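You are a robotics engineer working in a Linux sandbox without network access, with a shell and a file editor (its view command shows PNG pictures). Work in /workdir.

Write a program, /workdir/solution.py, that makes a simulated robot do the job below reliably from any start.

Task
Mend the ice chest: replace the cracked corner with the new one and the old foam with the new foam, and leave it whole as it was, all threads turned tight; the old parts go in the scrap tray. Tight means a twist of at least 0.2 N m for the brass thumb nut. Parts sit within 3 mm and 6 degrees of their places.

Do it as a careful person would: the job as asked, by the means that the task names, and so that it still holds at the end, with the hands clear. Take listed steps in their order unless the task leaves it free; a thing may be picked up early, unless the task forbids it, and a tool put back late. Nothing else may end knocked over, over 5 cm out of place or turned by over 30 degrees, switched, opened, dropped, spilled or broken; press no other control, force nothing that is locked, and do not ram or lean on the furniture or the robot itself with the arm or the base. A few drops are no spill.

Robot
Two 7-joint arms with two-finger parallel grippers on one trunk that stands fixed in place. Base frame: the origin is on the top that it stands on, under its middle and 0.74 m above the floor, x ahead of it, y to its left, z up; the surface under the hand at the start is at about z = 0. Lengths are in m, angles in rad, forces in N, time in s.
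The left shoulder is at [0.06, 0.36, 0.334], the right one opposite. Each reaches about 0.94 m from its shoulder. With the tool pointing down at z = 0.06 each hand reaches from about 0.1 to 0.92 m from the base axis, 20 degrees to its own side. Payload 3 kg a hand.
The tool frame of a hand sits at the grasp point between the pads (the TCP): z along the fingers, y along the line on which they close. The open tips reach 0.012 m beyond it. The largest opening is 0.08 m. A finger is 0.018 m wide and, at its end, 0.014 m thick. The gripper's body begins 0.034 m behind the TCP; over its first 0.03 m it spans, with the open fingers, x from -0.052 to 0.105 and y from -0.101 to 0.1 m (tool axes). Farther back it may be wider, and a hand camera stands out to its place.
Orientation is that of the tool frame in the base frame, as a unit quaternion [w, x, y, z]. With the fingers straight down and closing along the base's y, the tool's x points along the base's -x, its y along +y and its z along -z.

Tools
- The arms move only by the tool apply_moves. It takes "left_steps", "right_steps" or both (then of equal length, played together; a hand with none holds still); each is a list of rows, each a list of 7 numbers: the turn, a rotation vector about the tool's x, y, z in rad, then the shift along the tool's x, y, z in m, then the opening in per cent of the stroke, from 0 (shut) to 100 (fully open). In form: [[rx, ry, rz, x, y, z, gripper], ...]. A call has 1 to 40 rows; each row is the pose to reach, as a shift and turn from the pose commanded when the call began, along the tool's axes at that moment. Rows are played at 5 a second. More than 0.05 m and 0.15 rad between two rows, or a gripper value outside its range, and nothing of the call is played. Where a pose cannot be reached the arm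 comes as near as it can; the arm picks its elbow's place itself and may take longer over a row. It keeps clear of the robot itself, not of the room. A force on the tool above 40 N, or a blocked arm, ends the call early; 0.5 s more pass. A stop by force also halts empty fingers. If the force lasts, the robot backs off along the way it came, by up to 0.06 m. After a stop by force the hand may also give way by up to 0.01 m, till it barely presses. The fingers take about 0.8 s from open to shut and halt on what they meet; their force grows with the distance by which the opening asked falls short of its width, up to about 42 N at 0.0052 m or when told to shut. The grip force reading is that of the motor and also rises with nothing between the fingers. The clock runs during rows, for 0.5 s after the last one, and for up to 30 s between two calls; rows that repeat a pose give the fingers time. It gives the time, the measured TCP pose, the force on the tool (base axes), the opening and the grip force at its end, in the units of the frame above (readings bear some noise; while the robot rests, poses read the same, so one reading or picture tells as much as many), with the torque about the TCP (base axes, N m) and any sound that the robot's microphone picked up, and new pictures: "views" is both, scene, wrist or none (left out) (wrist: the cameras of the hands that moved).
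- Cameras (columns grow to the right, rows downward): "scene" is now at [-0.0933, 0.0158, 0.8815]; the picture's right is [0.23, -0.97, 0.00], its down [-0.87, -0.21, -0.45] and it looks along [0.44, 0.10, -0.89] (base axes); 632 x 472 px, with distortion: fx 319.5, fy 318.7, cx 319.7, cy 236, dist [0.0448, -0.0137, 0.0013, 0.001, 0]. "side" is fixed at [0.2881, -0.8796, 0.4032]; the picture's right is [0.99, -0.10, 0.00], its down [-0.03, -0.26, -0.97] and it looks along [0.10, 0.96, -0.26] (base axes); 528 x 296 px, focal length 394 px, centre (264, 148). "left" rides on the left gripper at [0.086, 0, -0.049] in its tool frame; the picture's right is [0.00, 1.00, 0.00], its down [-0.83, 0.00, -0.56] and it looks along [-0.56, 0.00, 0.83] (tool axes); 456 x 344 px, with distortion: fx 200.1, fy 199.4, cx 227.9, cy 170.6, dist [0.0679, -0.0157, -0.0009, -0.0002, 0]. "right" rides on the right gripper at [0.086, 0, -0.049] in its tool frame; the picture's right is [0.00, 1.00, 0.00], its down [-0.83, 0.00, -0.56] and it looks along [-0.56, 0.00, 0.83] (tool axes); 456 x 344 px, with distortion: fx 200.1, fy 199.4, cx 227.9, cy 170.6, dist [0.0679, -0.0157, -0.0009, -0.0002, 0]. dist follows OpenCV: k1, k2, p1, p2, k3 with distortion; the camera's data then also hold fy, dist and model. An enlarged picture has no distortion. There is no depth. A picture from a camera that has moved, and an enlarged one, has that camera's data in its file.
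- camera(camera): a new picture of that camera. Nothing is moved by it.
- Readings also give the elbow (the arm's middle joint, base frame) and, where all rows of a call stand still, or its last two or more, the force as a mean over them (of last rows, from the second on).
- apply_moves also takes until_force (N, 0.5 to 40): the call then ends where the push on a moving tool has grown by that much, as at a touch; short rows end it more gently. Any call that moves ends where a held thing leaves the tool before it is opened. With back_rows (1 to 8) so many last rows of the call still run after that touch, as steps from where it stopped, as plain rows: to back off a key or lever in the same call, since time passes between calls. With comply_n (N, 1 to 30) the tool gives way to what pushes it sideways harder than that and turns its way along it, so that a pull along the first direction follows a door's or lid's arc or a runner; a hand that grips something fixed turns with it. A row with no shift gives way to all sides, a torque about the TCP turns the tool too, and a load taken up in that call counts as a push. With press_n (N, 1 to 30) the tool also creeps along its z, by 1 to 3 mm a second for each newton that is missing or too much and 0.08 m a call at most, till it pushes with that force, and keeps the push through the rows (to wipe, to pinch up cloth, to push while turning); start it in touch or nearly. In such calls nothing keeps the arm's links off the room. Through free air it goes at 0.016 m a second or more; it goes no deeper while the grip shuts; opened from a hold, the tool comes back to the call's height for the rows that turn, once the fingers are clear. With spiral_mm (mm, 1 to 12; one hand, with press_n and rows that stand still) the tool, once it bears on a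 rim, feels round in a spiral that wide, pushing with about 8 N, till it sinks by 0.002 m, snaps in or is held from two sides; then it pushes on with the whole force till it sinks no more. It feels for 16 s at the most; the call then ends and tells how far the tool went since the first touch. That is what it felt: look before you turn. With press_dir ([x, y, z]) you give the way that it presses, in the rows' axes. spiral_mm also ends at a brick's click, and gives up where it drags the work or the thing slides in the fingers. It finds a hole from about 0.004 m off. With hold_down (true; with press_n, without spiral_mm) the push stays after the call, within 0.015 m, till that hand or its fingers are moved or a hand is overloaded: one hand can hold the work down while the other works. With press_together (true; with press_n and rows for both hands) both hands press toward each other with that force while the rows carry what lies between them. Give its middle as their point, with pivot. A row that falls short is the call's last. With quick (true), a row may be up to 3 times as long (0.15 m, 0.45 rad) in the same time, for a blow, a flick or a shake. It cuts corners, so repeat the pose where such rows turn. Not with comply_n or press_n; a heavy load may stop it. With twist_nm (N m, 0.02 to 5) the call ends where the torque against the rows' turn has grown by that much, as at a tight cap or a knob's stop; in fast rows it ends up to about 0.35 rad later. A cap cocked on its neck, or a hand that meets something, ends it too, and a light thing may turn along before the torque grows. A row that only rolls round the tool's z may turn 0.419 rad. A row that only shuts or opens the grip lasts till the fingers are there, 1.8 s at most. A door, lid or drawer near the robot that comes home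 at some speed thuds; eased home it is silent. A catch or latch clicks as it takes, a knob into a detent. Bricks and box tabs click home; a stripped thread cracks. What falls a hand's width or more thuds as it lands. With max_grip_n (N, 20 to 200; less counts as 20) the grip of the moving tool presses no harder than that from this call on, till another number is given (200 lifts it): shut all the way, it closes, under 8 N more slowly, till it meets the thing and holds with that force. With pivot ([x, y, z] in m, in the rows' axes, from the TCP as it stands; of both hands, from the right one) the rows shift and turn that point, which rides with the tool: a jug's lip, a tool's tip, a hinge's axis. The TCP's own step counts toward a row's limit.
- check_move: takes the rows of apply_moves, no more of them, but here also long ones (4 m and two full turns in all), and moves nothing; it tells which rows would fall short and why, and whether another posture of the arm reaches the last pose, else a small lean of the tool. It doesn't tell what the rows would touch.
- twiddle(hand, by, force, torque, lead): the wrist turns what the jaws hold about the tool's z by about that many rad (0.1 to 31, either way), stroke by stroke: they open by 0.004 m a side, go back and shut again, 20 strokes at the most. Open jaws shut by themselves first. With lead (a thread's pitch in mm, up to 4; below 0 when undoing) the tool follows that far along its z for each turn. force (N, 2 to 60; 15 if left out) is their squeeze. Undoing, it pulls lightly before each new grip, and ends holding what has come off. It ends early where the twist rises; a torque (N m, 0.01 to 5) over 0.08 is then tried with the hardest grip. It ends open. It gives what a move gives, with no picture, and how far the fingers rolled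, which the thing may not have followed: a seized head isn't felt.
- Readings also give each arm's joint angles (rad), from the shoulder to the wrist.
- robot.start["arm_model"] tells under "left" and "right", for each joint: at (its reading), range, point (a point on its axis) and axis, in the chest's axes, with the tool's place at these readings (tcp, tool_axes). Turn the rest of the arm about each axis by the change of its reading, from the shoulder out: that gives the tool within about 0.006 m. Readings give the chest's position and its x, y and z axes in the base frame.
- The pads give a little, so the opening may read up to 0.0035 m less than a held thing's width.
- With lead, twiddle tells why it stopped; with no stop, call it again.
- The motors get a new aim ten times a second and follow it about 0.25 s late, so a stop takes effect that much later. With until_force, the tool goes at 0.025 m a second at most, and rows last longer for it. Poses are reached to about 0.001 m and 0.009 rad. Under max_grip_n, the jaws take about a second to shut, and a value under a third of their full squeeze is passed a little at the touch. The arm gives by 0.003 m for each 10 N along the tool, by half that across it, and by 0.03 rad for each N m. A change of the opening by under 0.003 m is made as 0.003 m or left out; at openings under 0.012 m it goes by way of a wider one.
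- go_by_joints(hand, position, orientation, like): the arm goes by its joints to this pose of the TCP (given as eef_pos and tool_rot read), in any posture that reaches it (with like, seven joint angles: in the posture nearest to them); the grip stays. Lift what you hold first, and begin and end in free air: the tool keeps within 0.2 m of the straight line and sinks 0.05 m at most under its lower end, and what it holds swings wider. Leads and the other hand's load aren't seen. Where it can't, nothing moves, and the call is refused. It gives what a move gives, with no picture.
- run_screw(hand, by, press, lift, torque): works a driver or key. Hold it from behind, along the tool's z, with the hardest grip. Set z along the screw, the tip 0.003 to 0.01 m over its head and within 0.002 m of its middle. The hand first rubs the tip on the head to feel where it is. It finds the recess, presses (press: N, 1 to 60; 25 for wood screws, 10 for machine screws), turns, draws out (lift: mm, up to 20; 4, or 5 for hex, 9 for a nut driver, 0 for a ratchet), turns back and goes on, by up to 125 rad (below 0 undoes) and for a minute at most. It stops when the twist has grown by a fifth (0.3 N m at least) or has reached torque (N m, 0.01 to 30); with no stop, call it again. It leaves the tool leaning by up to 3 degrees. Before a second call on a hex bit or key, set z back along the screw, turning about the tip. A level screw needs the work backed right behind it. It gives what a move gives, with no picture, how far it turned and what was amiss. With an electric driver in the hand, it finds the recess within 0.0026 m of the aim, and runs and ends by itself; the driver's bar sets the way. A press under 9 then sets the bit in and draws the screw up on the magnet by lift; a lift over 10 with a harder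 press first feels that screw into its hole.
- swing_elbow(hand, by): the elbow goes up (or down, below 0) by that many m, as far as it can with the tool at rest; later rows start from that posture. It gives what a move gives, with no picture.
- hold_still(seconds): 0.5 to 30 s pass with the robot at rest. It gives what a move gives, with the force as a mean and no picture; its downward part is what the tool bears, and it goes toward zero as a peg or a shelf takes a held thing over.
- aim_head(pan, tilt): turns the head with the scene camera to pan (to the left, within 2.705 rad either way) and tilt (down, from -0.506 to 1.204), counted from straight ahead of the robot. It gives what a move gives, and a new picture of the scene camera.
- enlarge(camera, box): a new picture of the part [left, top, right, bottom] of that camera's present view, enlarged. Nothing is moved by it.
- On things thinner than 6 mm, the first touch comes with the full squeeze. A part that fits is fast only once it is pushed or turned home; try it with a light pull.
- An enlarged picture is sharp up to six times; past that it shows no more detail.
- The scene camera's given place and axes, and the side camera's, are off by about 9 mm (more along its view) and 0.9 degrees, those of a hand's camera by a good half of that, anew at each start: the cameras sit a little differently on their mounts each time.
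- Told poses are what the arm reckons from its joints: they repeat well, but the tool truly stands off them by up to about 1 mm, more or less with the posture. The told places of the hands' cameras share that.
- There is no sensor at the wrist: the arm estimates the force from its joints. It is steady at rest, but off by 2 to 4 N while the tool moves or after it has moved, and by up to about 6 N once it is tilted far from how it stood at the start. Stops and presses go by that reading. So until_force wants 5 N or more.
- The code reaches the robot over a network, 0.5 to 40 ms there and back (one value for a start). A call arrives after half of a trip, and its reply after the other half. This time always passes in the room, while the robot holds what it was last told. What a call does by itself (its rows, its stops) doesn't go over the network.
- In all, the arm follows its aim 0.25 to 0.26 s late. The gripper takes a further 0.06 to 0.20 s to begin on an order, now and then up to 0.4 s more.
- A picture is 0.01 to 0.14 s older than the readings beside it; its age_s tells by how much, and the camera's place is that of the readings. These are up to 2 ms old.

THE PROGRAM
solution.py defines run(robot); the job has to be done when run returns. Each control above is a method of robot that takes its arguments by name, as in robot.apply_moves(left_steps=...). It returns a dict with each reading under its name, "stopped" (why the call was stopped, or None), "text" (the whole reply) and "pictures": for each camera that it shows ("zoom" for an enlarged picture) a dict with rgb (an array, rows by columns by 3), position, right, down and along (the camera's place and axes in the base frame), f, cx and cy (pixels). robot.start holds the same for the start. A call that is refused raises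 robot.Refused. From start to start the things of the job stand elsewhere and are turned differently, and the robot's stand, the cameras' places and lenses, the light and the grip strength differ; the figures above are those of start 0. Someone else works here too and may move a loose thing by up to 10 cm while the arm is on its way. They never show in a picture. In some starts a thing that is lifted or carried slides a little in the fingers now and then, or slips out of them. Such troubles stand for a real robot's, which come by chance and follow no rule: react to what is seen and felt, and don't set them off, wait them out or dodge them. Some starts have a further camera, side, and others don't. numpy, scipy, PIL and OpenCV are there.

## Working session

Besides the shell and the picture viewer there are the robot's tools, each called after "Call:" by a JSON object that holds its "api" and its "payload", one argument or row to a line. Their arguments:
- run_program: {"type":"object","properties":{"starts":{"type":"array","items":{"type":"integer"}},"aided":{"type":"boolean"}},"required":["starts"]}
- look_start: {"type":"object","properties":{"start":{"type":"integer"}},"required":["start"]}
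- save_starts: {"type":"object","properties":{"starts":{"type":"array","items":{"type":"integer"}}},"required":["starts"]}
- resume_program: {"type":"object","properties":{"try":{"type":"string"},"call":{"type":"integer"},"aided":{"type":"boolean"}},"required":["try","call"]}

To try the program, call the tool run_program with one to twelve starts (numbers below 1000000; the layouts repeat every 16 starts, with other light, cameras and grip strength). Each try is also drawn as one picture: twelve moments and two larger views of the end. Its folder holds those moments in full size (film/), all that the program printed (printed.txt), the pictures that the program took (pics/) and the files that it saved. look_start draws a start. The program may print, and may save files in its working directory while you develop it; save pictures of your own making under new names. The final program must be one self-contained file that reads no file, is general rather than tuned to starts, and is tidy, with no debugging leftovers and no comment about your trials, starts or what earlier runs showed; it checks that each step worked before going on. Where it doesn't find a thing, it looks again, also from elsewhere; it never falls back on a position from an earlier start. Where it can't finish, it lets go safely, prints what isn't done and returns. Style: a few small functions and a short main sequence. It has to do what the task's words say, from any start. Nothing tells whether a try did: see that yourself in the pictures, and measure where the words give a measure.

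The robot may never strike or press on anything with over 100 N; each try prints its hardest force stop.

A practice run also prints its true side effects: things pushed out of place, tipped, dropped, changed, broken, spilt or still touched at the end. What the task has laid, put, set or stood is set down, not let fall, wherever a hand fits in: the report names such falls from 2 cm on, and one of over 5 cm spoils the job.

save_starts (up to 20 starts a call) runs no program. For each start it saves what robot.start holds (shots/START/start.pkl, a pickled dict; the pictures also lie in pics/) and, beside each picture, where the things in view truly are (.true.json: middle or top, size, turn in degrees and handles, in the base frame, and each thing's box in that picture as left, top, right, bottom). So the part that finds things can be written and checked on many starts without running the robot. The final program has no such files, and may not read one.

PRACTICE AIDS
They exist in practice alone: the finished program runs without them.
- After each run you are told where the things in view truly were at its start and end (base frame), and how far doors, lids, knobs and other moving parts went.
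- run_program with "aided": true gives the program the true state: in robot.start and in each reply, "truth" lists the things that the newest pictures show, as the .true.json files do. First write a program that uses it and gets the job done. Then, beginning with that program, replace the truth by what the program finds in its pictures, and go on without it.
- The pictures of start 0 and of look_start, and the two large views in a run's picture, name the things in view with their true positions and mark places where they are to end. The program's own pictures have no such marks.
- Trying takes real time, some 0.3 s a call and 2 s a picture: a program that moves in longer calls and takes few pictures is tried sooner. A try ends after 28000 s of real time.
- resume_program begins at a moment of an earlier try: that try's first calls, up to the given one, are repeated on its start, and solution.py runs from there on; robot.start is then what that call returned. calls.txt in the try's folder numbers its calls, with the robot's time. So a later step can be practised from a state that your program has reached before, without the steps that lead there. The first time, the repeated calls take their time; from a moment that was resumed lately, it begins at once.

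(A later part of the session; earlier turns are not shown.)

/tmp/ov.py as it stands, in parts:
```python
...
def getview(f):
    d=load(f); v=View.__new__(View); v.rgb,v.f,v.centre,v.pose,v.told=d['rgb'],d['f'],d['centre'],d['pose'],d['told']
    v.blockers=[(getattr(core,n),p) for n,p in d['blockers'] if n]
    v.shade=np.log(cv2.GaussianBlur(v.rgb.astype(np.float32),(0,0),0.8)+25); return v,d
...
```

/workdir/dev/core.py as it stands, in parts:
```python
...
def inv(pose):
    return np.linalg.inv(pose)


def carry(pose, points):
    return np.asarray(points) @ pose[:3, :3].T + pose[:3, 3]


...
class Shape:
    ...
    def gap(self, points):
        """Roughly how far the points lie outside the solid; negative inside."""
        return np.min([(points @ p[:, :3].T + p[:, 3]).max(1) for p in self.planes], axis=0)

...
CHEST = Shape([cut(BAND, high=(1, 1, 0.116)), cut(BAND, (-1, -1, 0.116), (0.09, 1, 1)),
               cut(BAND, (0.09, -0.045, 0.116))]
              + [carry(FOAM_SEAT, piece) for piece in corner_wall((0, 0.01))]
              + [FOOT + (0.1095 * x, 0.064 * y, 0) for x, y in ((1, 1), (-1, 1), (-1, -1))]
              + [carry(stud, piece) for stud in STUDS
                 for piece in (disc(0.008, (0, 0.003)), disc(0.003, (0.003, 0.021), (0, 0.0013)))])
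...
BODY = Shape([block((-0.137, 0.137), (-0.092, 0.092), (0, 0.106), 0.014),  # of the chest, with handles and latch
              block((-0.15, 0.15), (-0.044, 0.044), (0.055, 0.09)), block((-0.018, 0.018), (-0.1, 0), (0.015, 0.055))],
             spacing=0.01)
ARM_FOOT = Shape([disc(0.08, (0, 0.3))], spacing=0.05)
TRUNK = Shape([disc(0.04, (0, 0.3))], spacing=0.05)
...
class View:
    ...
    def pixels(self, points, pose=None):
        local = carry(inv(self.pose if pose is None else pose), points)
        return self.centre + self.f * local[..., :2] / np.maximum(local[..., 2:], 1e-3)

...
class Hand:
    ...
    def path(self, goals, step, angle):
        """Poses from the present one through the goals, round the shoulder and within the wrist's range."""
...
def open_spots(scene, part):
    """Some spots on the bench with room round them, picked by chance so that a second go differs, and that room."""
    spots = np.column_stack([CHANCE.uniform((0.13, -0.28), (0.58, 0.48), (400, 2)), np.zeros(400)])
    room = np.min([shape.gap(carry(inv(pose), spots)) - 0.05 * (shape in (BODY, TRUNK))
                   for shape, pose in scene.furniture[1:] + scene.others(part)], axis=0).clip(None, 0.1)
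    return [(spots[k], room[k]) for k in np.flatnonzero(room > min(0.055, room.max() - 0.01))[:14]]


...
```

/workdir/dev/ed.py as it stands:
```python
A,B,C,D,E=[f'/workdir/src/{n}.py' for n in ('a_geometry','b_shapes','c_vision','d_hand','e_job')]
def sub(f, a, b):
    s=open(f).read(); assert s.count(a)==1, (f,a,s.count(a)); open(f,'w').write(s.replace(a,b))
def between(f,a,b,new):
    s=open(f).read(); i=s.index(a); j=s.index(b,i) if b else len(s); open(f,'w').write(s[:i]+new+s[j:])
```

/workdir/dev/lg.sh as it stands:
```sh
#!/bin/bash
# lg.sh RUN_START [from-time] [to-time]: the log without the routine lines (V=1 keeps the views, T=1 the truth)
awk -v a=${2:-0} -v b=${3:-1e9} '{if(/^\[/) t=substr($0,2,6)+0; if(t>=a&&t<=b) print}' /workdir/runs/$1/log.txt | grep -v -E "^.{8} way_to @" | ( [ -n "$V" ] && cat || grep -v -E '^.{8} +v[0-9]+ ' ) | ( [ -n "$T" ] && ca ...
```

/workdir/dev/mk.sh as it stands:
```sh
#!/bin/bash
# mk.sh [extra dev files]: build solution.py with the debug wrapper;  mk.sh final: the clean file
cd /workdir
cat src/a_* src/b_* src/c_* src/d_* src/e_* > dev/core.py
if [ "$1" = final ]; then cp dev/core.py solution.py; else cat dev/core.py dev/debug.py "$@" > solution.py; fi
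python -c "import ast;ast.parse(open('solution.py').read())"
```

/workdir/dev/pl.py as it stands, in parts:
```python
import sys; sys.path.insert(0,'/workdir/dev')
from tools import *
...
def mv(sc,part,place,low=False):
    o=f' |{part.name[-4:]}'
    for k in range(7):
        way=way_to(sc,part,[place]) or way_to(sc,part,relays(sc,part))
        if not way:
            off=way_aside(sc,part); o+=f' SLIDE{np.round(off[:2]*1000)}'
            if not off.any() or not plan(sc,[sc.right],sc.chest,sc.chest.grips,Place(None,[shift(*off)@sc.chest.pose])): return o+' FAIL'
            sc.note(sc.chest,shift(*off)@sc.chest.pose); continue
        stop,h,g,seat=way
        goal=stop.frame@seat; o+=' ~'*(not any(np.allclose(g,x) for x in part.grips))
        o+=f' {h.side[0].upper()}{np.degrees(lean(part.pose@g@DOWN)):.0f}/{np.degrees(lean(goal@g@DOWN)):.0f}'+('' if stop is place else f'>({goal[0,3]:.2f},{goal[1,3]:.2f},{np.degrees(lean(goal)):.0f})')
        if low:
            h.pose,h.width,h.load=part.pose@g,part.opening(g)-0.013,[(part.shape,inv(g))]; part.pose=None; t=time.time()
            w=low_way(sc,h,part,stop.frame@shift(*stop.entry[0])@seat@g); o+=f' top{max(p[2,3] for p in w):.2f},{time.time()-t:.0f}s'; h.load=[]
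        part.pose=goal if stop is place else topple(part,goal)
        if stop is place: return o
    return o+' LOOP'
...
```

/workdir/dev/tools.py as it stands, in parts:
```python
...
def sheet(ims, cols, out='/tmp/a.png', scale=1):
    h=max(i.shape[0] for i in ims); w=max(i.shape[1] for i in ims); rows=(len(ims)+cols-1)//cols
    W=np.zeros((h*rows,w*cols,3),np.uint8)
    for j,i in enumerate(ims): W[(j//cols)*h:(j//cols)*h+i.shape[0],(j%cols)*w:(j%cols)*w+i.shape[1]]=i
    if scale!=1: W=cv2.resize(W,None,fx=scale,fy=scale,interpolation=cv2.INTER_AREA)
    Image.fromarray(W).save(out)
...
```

View /tmp/a.png

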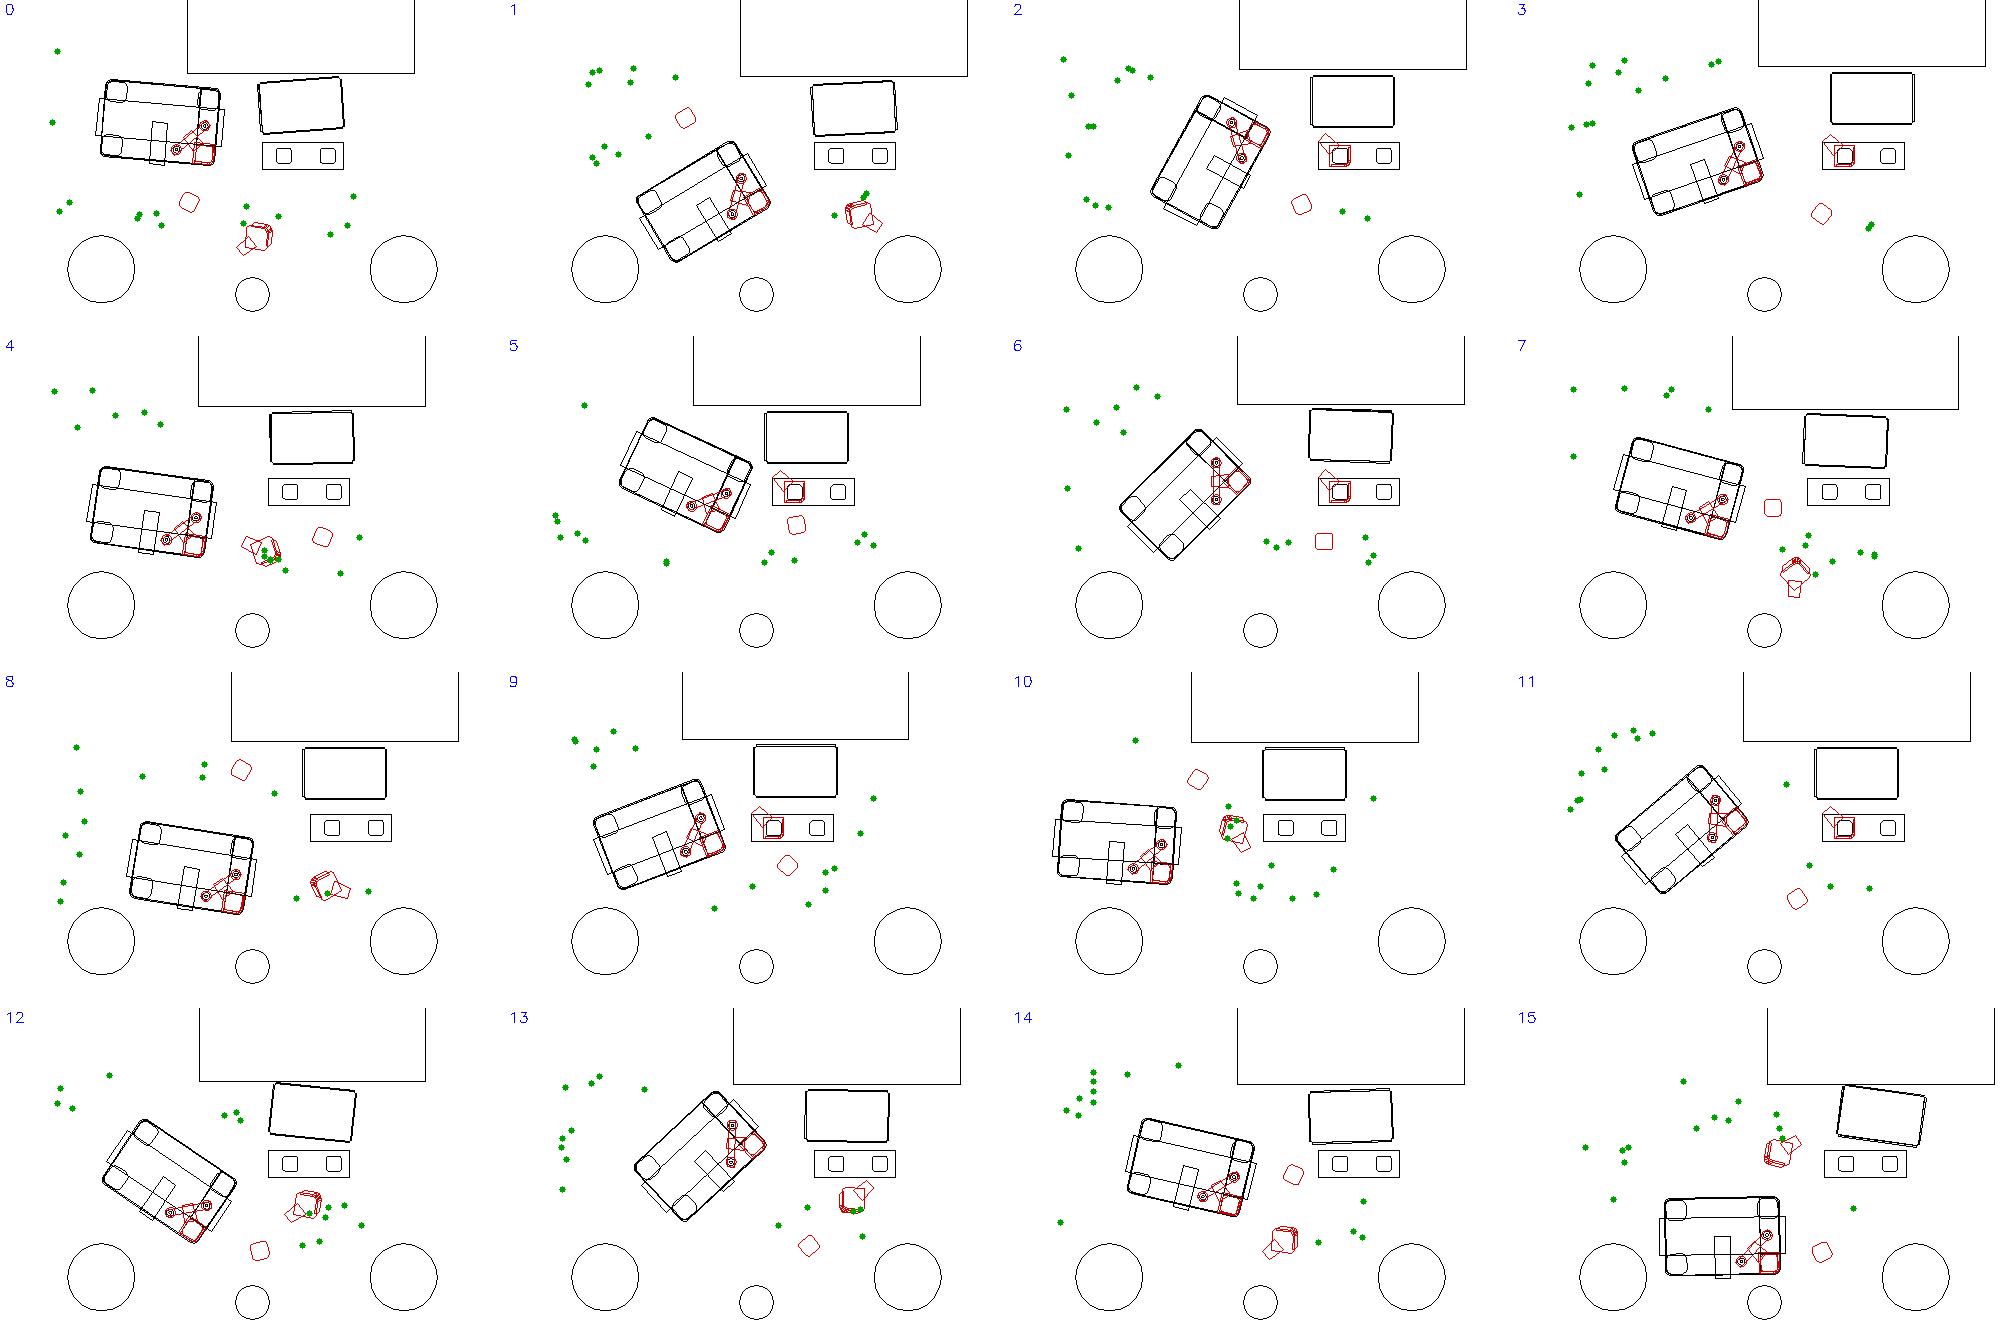

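```bash
cd /workdir; cat > /tmp/w/e3.py <<'EOF'
import sys; sys.path.insert(0,'/workdir/dev')
from ed import *
sub(E,"""    room = np.min([shape.gap(carry(inv(pose), spots)) - 0.05 * (shape in (BODY, TRUNK))
""","""    room = np.min([shape.gap(carry(inv(pose), spots)) - {BODY: 0.05, TRUNK: 0.05, ARM_FOOT: 0.17}.get(shape, 0)
""")
EOF
python /tmp/w/e3.py && dev/mk.sh && cd dev && export OMP_NUM_THREADS=1 && (timeout 500 python pl.py 8 8 8 8 15 15 15 > /tmp/p0.txt 2>&1 & timeout 500 python pl.py 1 1 1 13 7 7 > /tmp/p1.txt 2>&1; wait; cat /tmp/p0.txt /tmp/p1.txt | sed -E 's/ top[0-9.]+,[0-9]+s//g; s/\| (nut|bar) R0\/0//g')
(timeout 400 python drops.py 1 40 "[0,2,3,4,5,6]" > /tmp/p0.txt 2>&1 & timeout 400 python drops.py 2 40 "[5,6,6,7,8]" > /tmp/p1.txt 2>&1; wait; cat /tmp/p0.txt /tmp/p1.txt)
```

```text
 8    |rner R0/0 |foam R0/0 |foam R0/0 |rner L16/15>(0.55,0.14,0) R23/0    2s
 8    |rner R0/0 |foam R0/0 |foam R0/0 |rner L16/15>(0.55,0.22,0) R23/0    2s
 8    |rner R0/0 |foam R0/0 |foam R0/0 |rner L16/15>(0.48,0.24,0) R23/0    2s
 8    |rner R0/0 |foam R0/0 |foam R0/0 |rner L16/15>(0.47,0.20,0) R23/0    2s
15    |rner R0/0 |foam R0/0 |foam L15/15>(0.41,0.13,0) R0/0 |rner R23/0    2s
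15    |rner R0/0 |foam R0/0 |foam L15/15>(0.40,0.17,0) R0/0 |rner R23/0    2s
15    |rner R0/0 |foam R0/0 |foam L15/15>(0.41,0.12,0) R0/0 |rner R23/0    2s
 1    |rner R0/0 |foam R0/0 |foam R0/0 |rner L21/30>(0.51,0.15,0) R23/0    4s
 1    |rner R0/0 |foam R0/0 |foam R0/0 |rner L21/30>(0.54,0.15,0) R16/15    4s
 1    |rner R0/0 |foam R0/0 |foam R0/0 |rner L21/30>(0.45,0.24,0) R16/15    4s
13    |rner R0/0 |foam R0/0 |foam R15/15 |rner L23/0    2s
 7    |rner R0/0 |foam R0/0 |foam R0/0 |rner R32/45    2s
 7    |rner R0/0 |foam R0/0 |foam R0/0 |rner R32/45    2s
L7 step0 rest1 (0.34,0.15,0.152) gap -0.050  | nut ~ R30/15>(0.56,0.27,135) ~ R15/15>(0.57,0.21,180) ~ R0/0>(0.57,0.18,180) ~ R0/0>(0.56,0.20,180) ~ R0/0>(0.55,0.20,180) ~ R0/0>(0.57,0.25,180) ~ R0/0>(0.56,0.17,180) LOOP 6s
L1 step2 rest0 (0.07,0.15,0.000) gap 0.029  | bar SLIDE[111. -46.] SLIDE[ 21. -21.] SLIDE[0. 0.] FAIL 2s
L11 step3 rest0 (0.43,-0.03,0.000) gap 0.093  |rner R23/0 0s
L7 step4 rest1 (0.42,0.00,0.000) gap 0.057  |foam ~ R0/0 1s
L12 step5 rest1 (0.16,0.06,0.000) gap 0.035  |foam SLIDE[ 46. 111.] R30/38>(0.45,0.06,22) R0/0 9s
L3 step6 rest3 (0.25,-0.14,0.000) gap 0.113  |rner ~ L17/53>(0.53,0.26,22) L23/0 1s
L15 step0 rest1 (0.14,0.12,0.152) gap -0.050  | nut ~ R15/30>(0.40,0.21,45) R0/0 1s
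L13 step2 rest0 (0.29,0.21,0.152) gap -0.047  | bar R0/0 0s
L10 step3 rest5 (0.42,0.05,0.000) gap 0.134  |rner ~ R0/0 1s
L3 step4 rest1 (0.35,-0.03,0.000) gap 0.036  |foam ~ R34/34 3s
L12 step5 rest1 (0.09,-0.04,0.000) gap 0.156  |foam ~ L46/40>(0.43,0.46,165) L0/0>(0.51,0.47,180) L0/0>(0.50,0.44,180) L0/0>(0.53,0.43,180) L0/0>(0.56,0.38,180) L0/0>(0.56,0.39,180) L0/0>(0.54,0.43,180) LOOP 2s
L5 step6 rest5 (0.26,-0.03,0.000) gap 0.077  |rner ~ R30/15>(0.19,-0.03,135) ~ R15/30>(0.17,-0.06,135) R30/30>(0.17,-0.03,120) ~ R0/0>(0.17,-0.03,90) L30/38>(0.45,0.46,22) L23/0 13s
L12 step0 rest1 (0.35,0.10,0.000) gap 0.013  | nut SLIDE[-46. 111.] ~ R15/30>(0.56,0.23,135) ~ R0/0>(0.47,0.22,180) ~ R0/0>(0.40,0.13,180) ~ R0/0>(0.49,0.22,180) ~ R0/0>(0.49,0.23,180) ~ R0/0>(0.50,0.24,180) LOOP 9s
L4 step2 rest0 (0.27,0.20,0.152) gap -0.050  | bar R0/0 0s
L15 step3 rest4 (0.19,-0.20,0.000) gap 0.153  |rner R29/29 0s
L4 step4 rest1 (0.37,-0.01,0.000) gap 0.083  |foam R0/0 0s
L2 step5 rest1 (0.19,-0.13,0.000) gap 0.179  |foam L15/60>(0.48,0.33,165) L0/0>(0.51,0.36,180) R15/15>(0.48,0.33,180) R15/15>(0.46,0.33,180) R0/0>(0.38,0.35,180) R0/0>(0.46,0.30,180) L0/0>(0.46,0.34,180) LOOP 1s
L15 step6 rest1 (0.15,-0.16,0.000) gap 0.114  |rner ~ L0/0>(0.50,0.14,90) R30/38>(0.50,0.15,22) R23/0 4s
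L12 step0 rest1 (0.36,0.21,0.152) gap -0.041  | nut ~ R30/15>(0.55,0.29,45) ~ R15/15 3s
L5 step2 rest0 (0.15,0.15,0.000) gap 0.092  | bar ~ R0/0 0s
L2 step3 rest2 (0.35,-0.11,0.000) gap 0.089  |rner ~ R15/15 1s
L12 step4 rest1 (0.28,0.00,0.000) gap 0.038  |foam ~ R17/17 2s
L5 step5 rest1 (0.23,-0.00,0.000) gap 0.064  |foam ~ R30/45>(0.15,-0.03,165) R0/0>(0.23,-0.06,180) R0/0>(0.20,-0.06,180) R0/0>(0.17,-0.06,180) R0/0>(0.17,-0.04,180) R0/0>(0.18,-0.06,180) R0/0>(0.19,-0.04,180) LOOP 2s
L10 step6 rest0 (0.24,0.05,0.000) gap 0.148  |rner R23/0 0s
L4 step0 rest0 (0.24,0.25,0.152) gap -0.046  | nut R0/0 0s
L9 step2 rest0 (0.19,0.09,0.000) gap 0.073  | bar SLIDE[90.  0.] R0/0 1s
L12 step3 rest5 (0.38,0.05,0.000) gap 0.069  |rner ~ R0/0 1s
L12 step4 rest1 (0.30,0.02,0.000) gap 0.026  |foam SLIDE[-46. 111.] R0/0 12s
L7 step5 rest1 (0.23,0.05,0.000) gap 0.028  |foam ~ R17/17>(0.58,0.21,90) L45/30>(0.56,0.46,165) L0/0>(0.55,0.46,180) L0/0>(0.54,0.47,180) L0/0>(0.53,0.46,180) L0/0>(0.54,0.47,180) L0/0>(0.48,0.48,180) LOOP 8s
L1 step6 rest5 (0.27,-0.05,0.000) gap 0.028  |rner ~ R30/60>(0.50,0.16,90) R30/38>(0.56,0.21,22) R23/0 4s
L4 step0 rest1 (0.34,0.22,0.152) gap -0.036  | nut ~ R30/15>(0.55,0.26,135) ~ R0/0>(0.51,0.24,180) ~ R0/0>(0.54,0.26,180) ~ R0/0>(0.56,0.22,180) ~ R0/0>(0.53,0.23,180) ~ R0/0>(0.51,0.23,180) ~ R0/0>(0.54,0.23,180) LOOP 8s
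L6 step2 rest0 (0.37,0.20,0.152) gap -0.041  | bar R0/0 0s
L9 step3 rest0 (0.49,-0.11,0.004) gap 0.229  |rner R23/0 0s
L13 step4 rest1 (0.38,-0.05,0.000) gap 0.030  |foam ~ R17/17 2s
L13 step5 rest1 (0.14,-0.04,0.000) gap 0.167  |foam L45/30>(0.48,0.36,165) L0/0>(0.44,0.41,180) L0/0>(0.45,0.42,180) L0/0>(0.43,0.42,180) L0/0>(0.43,0.42,180) L0/0>(0.43,0.41,180) L0/0>(0.47,0.37,180) LOOP 1s
L10 step6 rest3 (0.24,0.30,0.152) gap -0.037  |rner ~ R34/36>(0.21,0.02,22) R16/15 1s
L15 step0 rest1 (0.14,0.16,0.152) gap -0.050  | nut ~ R30/30>(0.46,0.19,30) R0/0 2s
L3 step2 rest0 (0.26,0.19,0.152) gap -0.047  | bar R0/0 0s
L7 step3 rest0 (0.40,-0.04,0.000) gap 0.077  |rner R23/0 0s
L10 step4 rest1 (0.39,0.10,0.000) gap 0.080  |foam ~ R0/0 1s
L13 step5 rest1 (0.18,-0.26,0.000) gap 0.291  |foam ~ L0/0>(0.20,-0.03,90) L30/38>(0.53,0.31,22) L0/0 6s
L4 step6 rest1 (0.17,0.04,0.000) gap 0.062  |rner ~ R15/15>(0.22,-0.06,90) L30/38>(0.54,0.26,22) R16/15 4s
L15 step6 rest4 (0.37,-0.01,0.000) gap 0.114  |rner R39/38>(0.40,0.14,22) R23/0 0s
L14 step7 rest0 (0.19,0.27,0.000) gap 0.052  | bar SLIDE[120.   0.] ~ R0/0>(0.18,0.05,0) R0/0 1s
Traceback (most recent call last):
  File "/workdir/dev/drops.py", line 8, in <module>
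    w,f,part,place=st[k]; a=part.pose[:2,3]; b=(place.frame@place.seats[0])[:2,3]
                                                ^^^^^^^^^^^
AttributeError: 'numpy.ndarray' object has no attribute 'frame'. Did you mean: 'trace'?
```

```bash
cd /workdir; sed -i 's/part.pose=goal if stop is place else topple(part,goal)/part.pose=part.tidied(goal if stop is place else topple(part,goal))/' dev/pl.py
sed -i "s/w,f,part,place=st\[k\]; a=/w,f,part,place=st[k]; place=place if f is move else on_stud(sc,place); a=/" dev/drops.py
for r in runs/0*/; do [ -f $r/log.txt ] && grep -E "truth (brass thumb nut|new foam|clamp bar) .* 1[5-8][0-9]$" $r/log.txt | awk -v r=$r '{k=$0; sub(/^\[[ 0-9.]*\] +truth /,"",k); split(k,a," "); last[a[1]]=$0} END{for(x in last) print r, last[x]}'; done
cd dev; export OMP_NUM_THREADS=1; (timeout 400 python drops.py 1 60 "[0,2,5,6]" > /tmp/p0.txt 2>&1 & timeout 400 python drops.py 2 60 "[5,6,6,7,8]" > /tmp/p1.txt 2>&1; wait; cat /tmp/p0.txt /tmp/p1.txt | grep -E "FAIL|LOOP|SLIDE|>.*>.*>|Error"; cat /tmp/p0.txt /tmp/p1.txt | wc -l)
```

```text
runs/011_start160/ [ 540.7]    truth brass thumb nut 0.364 0.048 0.006 88.0 180
runs/013_start186/ [ 430.1]    truth brass thumb nut 0.248 0.321 0.158 39.0 180
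runs/015_start192/ [1120.3]    truth brass thumb nut 0.397 0.111 0.17 12.0 180
runs/015_start196/ [1081.4]    truth new foam 0.198 0.135 0.144 -99.0 180
runs/015_start196/ [1167.4]    truth clamp bar 0.247 0.199 0.157 -39.0 180
runs/015_start197/ [1524.8]    truth brass thumb nut 0.295 0.152 0.161 20.0 180
runs/015_start200/ [1095.1]    truth brass thumb nut 0.167 0.109 0.176 161.0 179
runs/015_start204/ [2047.2]    truth brass thumb nut 0.231 0.1 0.17 132.0 180
runs/015_start205/ [ 632.7]    truth brass thumb nut 0.369 0.15 0.158 43.0 180
runs/015_start206/ [ 491.9]    truth brass thumb nut 0.288 0.159 0.158 -17.0 180
L1 step2 rest0 (0.07,0.15,0.000) gap 0.029  | bar SLIDE[111. -46.] SLIDE[ 21. -21.] SLIDE[0. 0.] FAIL 2s
L13 step6 rest5 (0.29,-0.12,0.000) gap 0.129  |rner ~ L15/60>(0.54,0.28,105) L60/60>(0.54,0.35,90) L30/38>(0.55,0.34,22) L23/0 7s
L2 step0 rest1 (0.24,-0.01,0.000) gap 0.051  | nut SLIDE[ 46. 111.] ~ R30/15>(0.20,0.03,45) R0/0 4s
L12 step5 rest1 (0.10,0.09,0.000) gap 0.051  |foam SLIDE[ 46. 111.] ~ R34/38>(0.18,0.03,22) R0/0 8s
L10 step0 rest1 (0.12,0.27,0.000) gap 0.072  | nut SLIDE[90.  0.] SLIDE[0. 0.] FAIL 3s
L4 step2 rest0 (0.17,0.29,0.000) gap 0.021  | bar SLIDE[120.   0.] SLIDE[30.  0.] SLIDE[0. 0.] FAIL 1s
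L6 step2 rest0 (0.50,0.16,0.000) gap 0.021  | bar SLIDE[-111.  -46.] ~ R0/0 1s
L11 step0 rest0 (0.21,0.13,0.000) gap 0.031  | nut SLIDE[85. 85.] R0/0 2s
L7 step2 rest0 (0.47,0.12,0.000) gap 0.057  | bar SLIDE[-83.  34.] R0/0 1s
L13 step6 rest5 (0.19,-0.20,0.000) gap 0.248  |rner R30/15>(0.48,0.29,135) L45/45>(0.47,0.36,90) ~ L46/32>(0.49,0.39,15) L23/0 6s
L14 step7 rest0 (0.19,0.27,0.000) gap 0.052  | bar SLIDE[120.   0.] ~ R0/0>(0.18,0.05,0) R0/0 1s
L12 step5 rest1 (0.14,0.05,0.000) gap 0.054  |foam SLIDE[64. 64.] L15/53>(0.18,0.01,22) R0/0 9s
L7 step6 rest5 (0.17,0.10,0.000) gap 0.050  |rner ~ R46/33>(0.15,-0.06,105) ~ R0/0>(0.21,-0.08,90) L30/38>(0.55,0.46,22) L23/0 8s
L5 step8 rest0 (0.22,0.15,0.000) gap 0.039  | nut SLIDE[83. 34.] R0/0 1s
L0 step7 rest0 (0.27,0.22,0.000) gap 0.037  | bar SLIDE[28. 11.] SLIDE[0. 0.] FAIL 1s
L7 step7 rest0 (0.24,0.34,0.000) gap 0.036  | bar SLIDE[111. -46.] R0/0 0s
L10 step8 rest1 (0.19,0.28,0.000) gap 0.013  | nut SLIDE[120.   0.] ~ R15/15>(0.18,0.01,120) ~ R30/15>(0.18,-0.01,135) R0/0 3s
L6 step7 rest0 (0.20,0.08,0.000) gap 0.054  | bar SLIDE[64. 64.] R0/0 1s
L13 step8 rest0 (0.34,0.31,0.000) gap 0.020  | nut SLIDE[ -46. -111.] L0/0 1s
L8 step6 rest4 (0.18,-0.08,0.000) gap 0.077  |rner ~ R46/45>(0.52,0.22,22) R16/15>(0.50,0.21,0) R16/15>(0.52,0.19,0) R23/0 1s
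L10 step8 rest1 (0.35,0.35,0.152) gap -0.038  | nut ~ R30/15>(0.58,0.29,135) L0/0>(0.57,0.37,0) L0/0>(0.55,0.38,0) L0/0>(0.55,0.33,0) L0/0>(0.54,0.34,0) L0/0>(0.57,0.34,0) L0/0>(0.19,0.01,0) LOOP 2s
L3 step7 rest0 (0.18,0.29,0.000) gap 0.036  | bar SLIDE[  46. -111.] SLIDE[0. 0.] FAIL 1s
L10 step8 rest1 (0.18,0.45,0.000) gap 0.028  | nut SLIDE[120.   0.] ~ L46/12>(0.19,0.04,135) R0/0 1s
120
```

```bash
cd /workdir; T=1 W=190 dev/lg.sh 015_start192 1000 1200 | grep -v "check " | grep -E "nut|lower|put|take|DROP|STEP|move" | head -40; echo; T=1 W=190 dev/lg.sh 015_start204 1950 2100 | grep -v "check " | grep -E "nut|lower|put|take|DROP|STEP|move" | head -30;  echo; T=1 W=190 dev/lg.sh 015_start200 1000 1200 | grep -v "check " | grep -E "nut|lower|put|take|DROP|STEP|move" | head -30
```

```text
[1032.2] truth brass thumb nut 0.341 0.178 0.181 -75.0 0
[1032.2] take -> True width 0.024 at (340.6,178.2,190.0) y162.5 l0.2 
[1034.9] truth brass thumb nut 0.341 0.179 0.195 -122.0 0
[1036.4] truth brass thumb nut 0.342 0.178 0.196 -123.0 0
[1037.9] truth brass thumb nut 0.341 0.18 0.181 -123.0 0
[1039.0] truth brass thumb nut 0.341 0.179 0.176 -123.0 0
[1039.0] lower -> True off [ 0.7474 -0.096 0.1731] 
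[1041.7] put -> None (340.5,179.2,170.2) y-95.7 l0.1 | chest: (43.9,-61.3,170.2) y-0.1 l0.1 
[1041.7] STEP OK tighten the first nut
[1041.7] move ==== thumb nut from (435.0,209.5,152.0) y54.7 l0.2 | chest: (4.6,29.8,152.0) y150.3 l0.2
[1049.3] take -> True width 0.024 at (434.8,209.7,166.1) y115.4 l0.2 
[1053.0] DROP thumb nut step 9 row 1/10 at (428.9,193.1,186.1) y115.3 l0.2 width 0.0
[1053.0] find !!!! thumb nut [0.4227 0.1766 0.1959]
[1053.0] spot -> True thumb nut right (435.1,210.0,152.0) y81.5 l0.0 
[1053.0] put -> None (435.1,210.0,152.0) y81.5 l0.0 | chest: (4.5,30.0,152.0) y176.9 l0.0 
[1062.2] take -> True width 0.024 at (434.6,209.8,166.4) y111.0 l0.2 
[1064.2] truth brass thumb nut 0.409 0.136 0.158 -118.0 180
[1066.8] DROP thumb nut step 9 row 5/10 at (403.3,128.0,211.8) y89.0 l0.0 width 0.0
[1066.8] find !!!! thumb nut [0.3967 0.1114 0.2084]
[1066.8] spot -> True thumb nut right (408.3,137.2,152.0) y21.9 l0.0 
[1066.8] put -> None (408.3,137.2,152.0) y21.9 l0.0 | chest: (79.4,10.1,152.0) y117.4 l0.0 
[1074.5] take -> False width 0.0371 at (408.6,137.0,237.9) y45.2 l0.2 
[1078.0] take -> False width 0.0371 at (408.6,137.0,237.9) y45.2 l0.2 
[1087.5] truth brass thumb nut 0.408 0.137 0.158 -118.0 180
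[1087.5] take -> True width 0.024 at (408.2,137.0,167.5) y29.0 l0.2 
[1092.2] truth brass thumb nut 0.177 0.119 0.098 -14.0 180
[1094.2] truth brass thumb nut 0.139 0.102 0.032 8.0 180
[1095.1] truth brass thumb nut 0.138 0.103 0.03 8.0 179
[1097.0] truth brass thumb nut 0.137 0.103 0.006 8.0 180
[1097.0] lower -> True off [-0.6777 -0.247 0.5712] 
[1099.8] put -> None (137.1,103.3,0.6) y141.4 l0.4 
[1108.6] take -> True width 0.0234 at (136.5,103.9,15.0) y111.1 l0.2 
[1113.3] truth brass thumb nut 0.35 0.118 0.205 10.0 180
[1114.8] truth brass thumb nut 0.397 0.11 0.195 11.0 180
[1116.4] truth brass thumb nut 0.397 0.111 0.196 11.0 180
[1117.9] truth brass thumb nut 0.398 0.111 0.181 11.0 179
[1119.0] truth brass thumb nut 0.398 0.112 0.175 12.0 180
[1119.0] lower -> True off [-0.1959 -0.0387 -0.3555] 
[1120.3] truth brass thumb nut 0.397 0.111 0.17 12.0 180
[1121.6] put -> None (396.9,112.0,164.1) y146.5 l1.0 | chest: (105.5,1.1,164.1) y-118.0 l1.0 

[1955.5] take -> True width 0.015 at (291.3,168.6,178.3) y129.9 l4.3 
[1960.3] DROP clamp bar step 7 row 5/9 at (227.3,115.3,208.5) y103.1 l0.0 width 0.0
[1960.3] put -> None (237.0,156.0,152.0) y102.5 l0.0 | chest: (54.8,-23.1,152.0) y-135.7 l0.0 
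[1968.4] take -> True width 0.0147 at (243.1,129.8,167.5) y102.8 l0.7 
[1975.8] #1283 apply_moves STOP row 6: FORCE [0.2269, 0.1173, 0.1707] [0.5, -1.7, 0.2]
[1975.8] lower -> True off [0.3091 0.242 2.1742] 
[1978.4] put -> None (221.6,143.1,157.2) y103.2 l0.3 | chest: (74.3,-29.4,157.2) y-135.0 l0.3 
[1978.4] STEP OK put the bar back
[1978.4] move ==== thumb nut from (258.6,201.7,152.0) y-0.2 l0.1 | chest: (4.9,-28.8,152.0) y121.6 l0.1
[1985.7] take -> True width 0.0238 at (258.6,201.0,166.4) y123.6 l0.4 
[1987.6] truth brass thumb nut 0.211 0.186 0.196 94.0 1
[1989.1] truth brass thumb nut 0.211 0.184 0.196 94.0 1
[1990.4] truth brass thumb nut 0.212 0.184 0.181 94.0 1
[1991.5] truth brass thumb nut 0.211 0.186 0.176 104.0 0
[1991.5] #1299 apply_moves STOP row 3: FORCE [0.2121, 0.1838, 0.1842] [1.2, 1.0, -2.4]
[1991.5] lower -> True off [ 0.504 -0.0499 -0.5164] 
[1994.6] put -> None (210.5,186.8,169.5) y-0.3 l0.4 | chest: (43.4,-61.9,169.5) y121.5 l0.4 
[1994.6] STEP OK tighten the first nut
[1994.6] move ==== thumb nut from (309.9,169.9,151.8) y59.1 l0.2 | chest: (5.4,31.4,151.8) y-179.2 l0.2
[1997.3] find !!!! thumb nut [0.3108 0.1693 0.1578]
[1997.3] spot -> False thumb nut right None cpu4
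[2004.3] spot -> True thumb nut right (310.3,169.0,152.0) y134.8 l0.0 cpu10
[2004.3] take -> False width 0.0365 at (310.5,168.7,329.3) y110.0 l0.3 cpu15
[2021.6] truth brass thumb nut 0.311 0.169 0.158 178.0 180
[2021.6] take -> True width 0.0235 at (310.3,170.0,168.4) y105.6 l0.3 
[2023.8] truth brass thumb nut 0.261 0.126 0.158 -175.0 180
[2026.5] DROP thumb nut step 9 row 4/10 at (256.9,124.4,208.5) y113.9 l0.1 width 0.0
[2026.5] find !!!! thumb nut [0.2444 0.1124 0.2066]
[2026.5] spot -> True thumb nut right (260.8,127.0,152.0) y22.6 l0.0 
[2026.5] put -> None (260.8,127.0,152.0) y22.6 l0.0 | chest: (67.5,11.9,152.0) y144.6 l0.0 

[1001.9] truth brass thumb nut 0.166 0.11 0.161 -117.0 178
[1001.9] take -> True width 0.0238 at (167.0,109.1,171.5) y147.7 l2.4 
[1004.5] truth brass thumb nut 0.166 0.111 0.194 -154.0 178
[1006.0] truth brass thumb nut 0.166 0.109 0.196 -154.0 179
[1007.6] truth brass thumb nut 0.167 0.109 0.181 -154.0 180
[1008.7] truth brass thumb nut 0.167 0.109 0.175 -154.0 180
[1008.7] lower -> True off [-0.1125 -0.1493 -1.4243] 
[1010.0] truth brass thumb nut 0.167 0.109 0.161 -154.0 180
[1011.3] find !!!! thumb nut [0.166 0.11 0.1746]
[1011.3] spot -> True thumb nut right (165.8,111.2,152.0) y26.4 l0.0 
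[1011.3] put -> None (165.8,111.2,152.0) y26.4 l0.0 | chest: (42.3,-61.6,152.0) y125.6 l0.0 
[1022.2] truth brass thumb nut 0.167 0.11 0.161 -154.0 180
[1022.2] take -> True width 0.024 at (167.4,109.1,171.7) y149.7 l2.2 
[1024.9] truth brass thumb nut 0.166 0.11 0.194 167.0 178
[1026.5] truth brass thumb nut 0.167 0.109 0.196 167.0 179
[1028.0] truth brass thumb nut 0.167 0.11 0.181 168.0 179
[1029.1] truth brass thumb nut 0.167 0.109 0.175 168.0 179
[1029.1] lower -> True off [ 0.068 -0.2209 -0.4164] 
[1030.6] truth brass thumb nut 0.167 0.109 0.161 167.0 180
[1031.8] find !!!! thumb nut [0.1661 0.1098 0.1756]
[1031.8] spot -> True thumb nut right (166.1,110.9,152.0) y168.8 l0.0 
[1031.8] put -> None (166.1,110.9,152.0) y168.8 l0.0 | chest: (42.8,-61.5,152.0) y-92.0 l0.0 
[1040.9] take -> True width 0.024 at (166.4,109.3,170.2) y112.3 l1.3 
[1042.4] truth brass thumb nut 0.167 0.109 0.195 166.0 179
[1043.9] truth brass thumb nut 0.167 0.109 0.197 165.0 179
[1045.5] truth brass thumb nut 0.167 0.108 0.18 165.0 179
[1046.6] truth brass thumb nut 0.167 0.109 0.176 165.0 179
[1046.6] lower -> True off [-0.7569 -0.2648 0.247 ] 
[1047.9] truth brass thumb nut 0.166 0.109 0.161 166.0 180
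[1049.2] find !!!! thumb nut [0.1664 0.1103 0.1762]
```

```bash
cd /workdir; V=1 W=150 dev/lg.sh 015_start192 1040 1122 | grep -E " v[0-9]+ NUT" | awk '{print $1,$2,$3,$4,$5,$6,$7}' | sort -u -k2,2 | tr '\n' ';'; echo; V=1 W=150 dev/lg.sh 015_start206 400 520 | grep -E " v[0-9]+ NUT|truth" | awk '{print $1,$2,$3,$4,$5,$6}' | sort -u -k3,3| tr '\n' ';'; cat dev/tools.py
```

```text
[1041.7] v118 NUT cr 0.93 sh 0.93;[1044.3] v120 NUT cr 0.93 sh 0.93;[1053.0] v122 NUT cr 0.82 sh 0.82;[1053.0] v123 NUT cr 0.41 sh 0.49;[1053.0] v124 NUT cr 0.00 sh 0.35;[1053.0] v125 NUT cr 0.00 sh 0.36;[1053.0] v126 NUT cr 0.88 sh 0.88;[1057.0] v128 NUT cr 0.93 sh 0.93;[1066.8] v130 NUT cr 0.88 sh 0.88;[1066.8] v131 NUT cr 0.60 sh 0.60;[1066.8] v132 NUT cr 0.47 sh 0.47;[1066.8] v133 NUT cr 0.36 sh 0.39;[1066.8] v134 NUT cr 0.73 sh 0.73;[1066.8] v135 NUT cr 0.85 sh 0.85;[1074.5] v137 NUT cr 0.84 sh 0.84;[1078.0] v139 NUT cr 0.86 sh 0.86;[1082.2] v141 NUT cr 0.86 sh 0.86;[1094.2] v142 NUT cr 0.96 sh 0.96;[1099.8] v143 NUT cr 0.87 sh 0.87;[1104.4] v144 NUT cr 0.91 sh 0.91;[1114.8] v145 NUT cr 0.92 sh 0.92;[1121.6] v147 NUT cr 0.77 sh 0.77;
[ 496.9] v35 NUT cr 0.05;[ 496.9] v36 NUT cr 0.03;[ 496.9] v37 NUT cr 0.00;[ 496.9] v38 NUT cr 0.00;[ 496.9] v39 NUT cr 0.80;[ 496.9] v40 NUT cr 0.77;[ 496.9] v41 NUT cr 0.89;[ 496.9] v42 NUT cr 0.12;[ 496.9] v43 NUT cr 0.02;[ 509.8] v45 NUT cr 0.82;import pickle, json, glob, numpy as np, cv2, time
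from PIL import Image
np.set_printoptions(precision=4, suppress=True, linewidth=200)
def load(f): return pickle.load(open(f,'rb'))
def loadpic(base):
    p=json.load(open(base+'.json')); p={k:(np.array(v) if isinstance(v,list) else v) for k,v in p.items()}
    p['rgb']=np.array(Image.open(base+'.png').convert('RGB')); return p
def overlay(view, items, scale=1.5, text=''):
    im=cv2.resize(view.rgb,None,fx=scale,fy=scale,interpolation=cv2.INTER_CUBIC)
    for k,(shape,pose) in enumerate(items):
        pts=shape.outline(pose,view)[0]
        for u,v in (view.pixels(pts@pose[:3,:3].T+pose[:3,3])+0.5)*scale-0.5:
            cv2.circle(im,(int(round(u)),int(round(v))),1 if scale>1.2 else 0,[(255,0,0),(0,0,255),(0,255,0)][k%3],-1)
    if text: cv2.putText(im,text,(4,16),0,0.5,(0,255,255),1)
    return im
def sheet(ims, cols, out='/tmp/a.png', scale=1):
    h=max(i.shape[0] for i in ims); w=max(i.shape[1] for i in ims); rows=(len(ims)+cols-1)//cols
    W=np.zeros((h*rows,w*cols,3),np.uint8)
    for j,i in enumerate(ims): W[(j//cols)*h:(j//cols)*h+i.shape[0],(j%cols)*w:(j%cols)*w+i.shape[1]]=i
    if scale!=1: W=cv2.resize(W,None,fx=scale,fy=scale,interpolation=cv2.INTER_AREA)
    Image.fromarray(W).save(out)
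def fmt(T):
    return f"{T[:3,3]} yaw={np.degrees(np.arctan2(T[1,0]-T[0,1],T[0,0]+T[1,1])):.2f} tilt={np.degrees(np.arccos(np.clip(T[2,2],-1,1))):.1f}"
```

```bash
cd /workdir; cat > /tmp/w/raw.py <<'EOF'
import sys; sys.path.insert(0,'/tmp'); from ov import *
ims=[]
for f in sys.argv[2:]:
    v,d=getview(f'/workdir/runs/{f}.pkl'); sh=getattr(core,d['shape'],CHEST)
    px=v.pixels(carry(d['fit'],sh.corners)); lo,hi=px.min(0),px.max(0); c=(lo+hi)/2; h=max(hi-lo)*0.65
    M=np.array([[2*h/400,0,c[0]-h],[0,2*h/400,c[1]-h]]); im=cv2.warpAffine(v.rgb,M,(400,400),flags=cv2.WARP_INVERSE_MAP|cv2.INTER_CUBIC)
    cv2.putText(im,f,(4,16),0,0.5,(0,255,255),1); ims.append(im)
sheet(ims,int(sys.argv[1]))
EOF
python /tmp/w/raw.py 4 015_start192/v{118,120,128,122,137,139,141,142,143,144,145,147}
```

```text
(no output)
```

View /tmp/a.png

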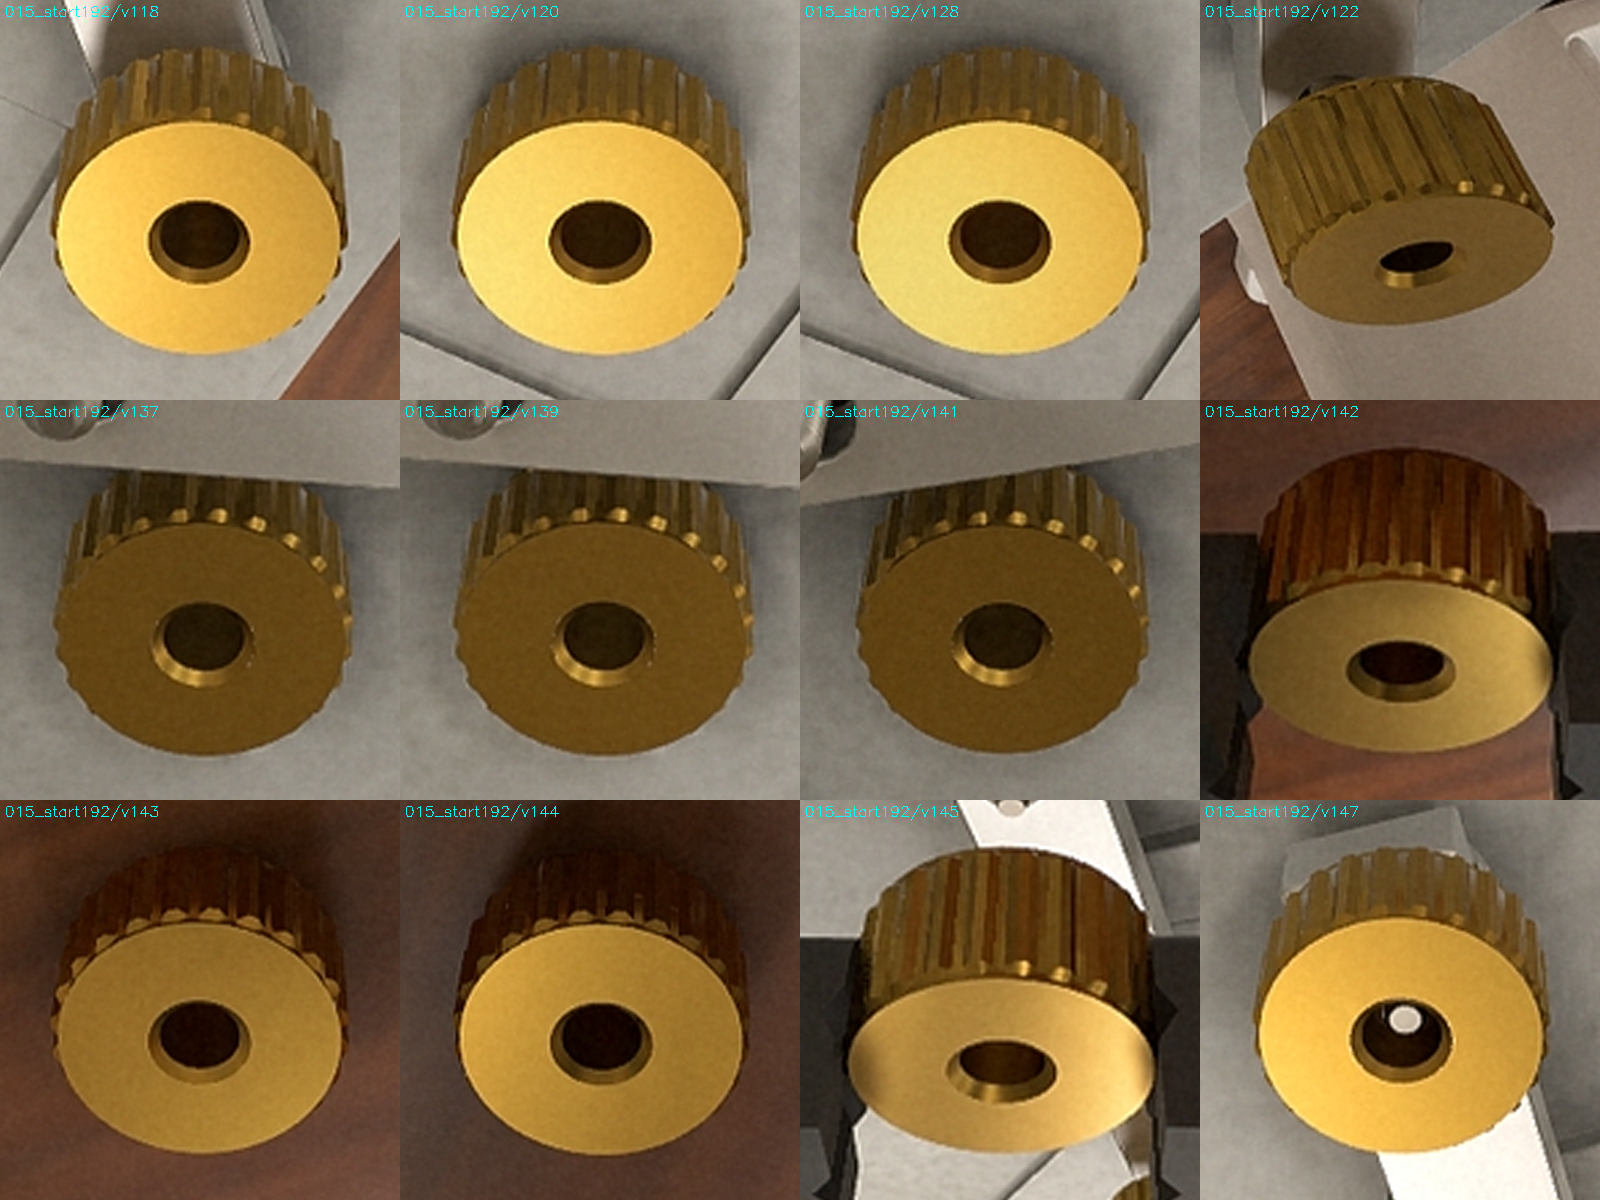

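```bash
cd /workdir; T=1 V=1 W=150 dev/lg.sh 015_start196 900 1200 | grep -E " v[0-9]+ (BAR|FOAM) cr 0.[7-9]|truth (clamp|new foam)|DROP" | sed -E 's/ sh .*//' | awk '{k=$2 $3; if(k!=p) print; p=k}' | tr '\n' ';' | cut -c1-5000
```

```text
[ 904.6] v99 FOAM cr 0.93;[ 911.1] truth new foam 0.512 0.428 0.02 104.0 90;[ 912.9] truth new foam 0.506 0.419 0.021 94.0 90;[ 914.6] truth new foam 0.506 0.417 0.02 94.0 90;[ 915.7] DROP new foam step 5 row 4/30 at (528.5,437.4,99.0) y4.0 l22.6 width 0.0;[ 915.7] v101 FOAM cr 0.93;[ 922.2] v102 FOAM cr 0.98;[ 928.9] truth new foam 0.506 0.418 0.02 94.0 90;[ 933.5] truth new foam 0.51 0.425 0.044 2.0 90;[ 933.5] v103 FOAM cr 0.96;[ 934.5] truth new foam 0.511 0.423 0.044 1.0 88;[ 936.4] truth new foam 0.511 0.424 0.021 2.0 88;[ 938.3] truth new foam 0.511 0.425 0.02 2.0 90;[ 939.6] v104 FOAM cr 0.78;[ 945.8] v105 FOAM cr 0.97;[ 952.3] truth new foam 0.51 0.425 0.02 1.0 90;[ 953.7] truth new foam 0.54 0.446 0.019 -61.0 90;[ 955.6] truth new foam 0.54 0.446 0.02 50.0 90;[ 956.7] DROP new foam step 5 row 2/27 at (511.2,439.8,96.0) y-85.5 l26.0 width 0.0;[ 956.7] v107 FOAM cr 0.95;[ 969.1] v108 FOAM cr 0.96;[ 976.0] truth new foam 0.539 0.447 0.02 -43.0 90;[ 980.6] truth new foam 0.537 0.454 0.096 -9.0 141;[ 982.9] truth new foam 0.539 0.448 0.057 -30.0 158;[ 982.9] v109 FOAM cr 0.93;[ 983.9] truth new foam 0.539 0.449 0.057 -30.0 158;[ 985.8] truth new foam 0.539 0.448 0.032 -29.0 158;[ 987.4] truth new foam 0.526 0.458 0.028 -28.0 180;[ 988.7] v112 FOAM cr 0.97;[ 994.5] v113 FOAM cr 0.98;[1001.0] truth new foam 0.526 0.459 0.028 -27.0 180;[1009.7] v114 FOAM cr 0.89;[1011.1] truth new foam 0.195 0.133 0.188 -98.0 179;[1018.5] v116 FOAM cr 0.92;[1081.4] truth new foam 0.198 0.135 0.144 -99.0 180;[1140.6] DROP thumb nut step 9 row 5/10 at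 (272.0,145.3,208.1) y111.6 l0.0 width 0.0;[1164.1] truth clamp bar 0.243 0.198 0.156 -37.0 180;
```

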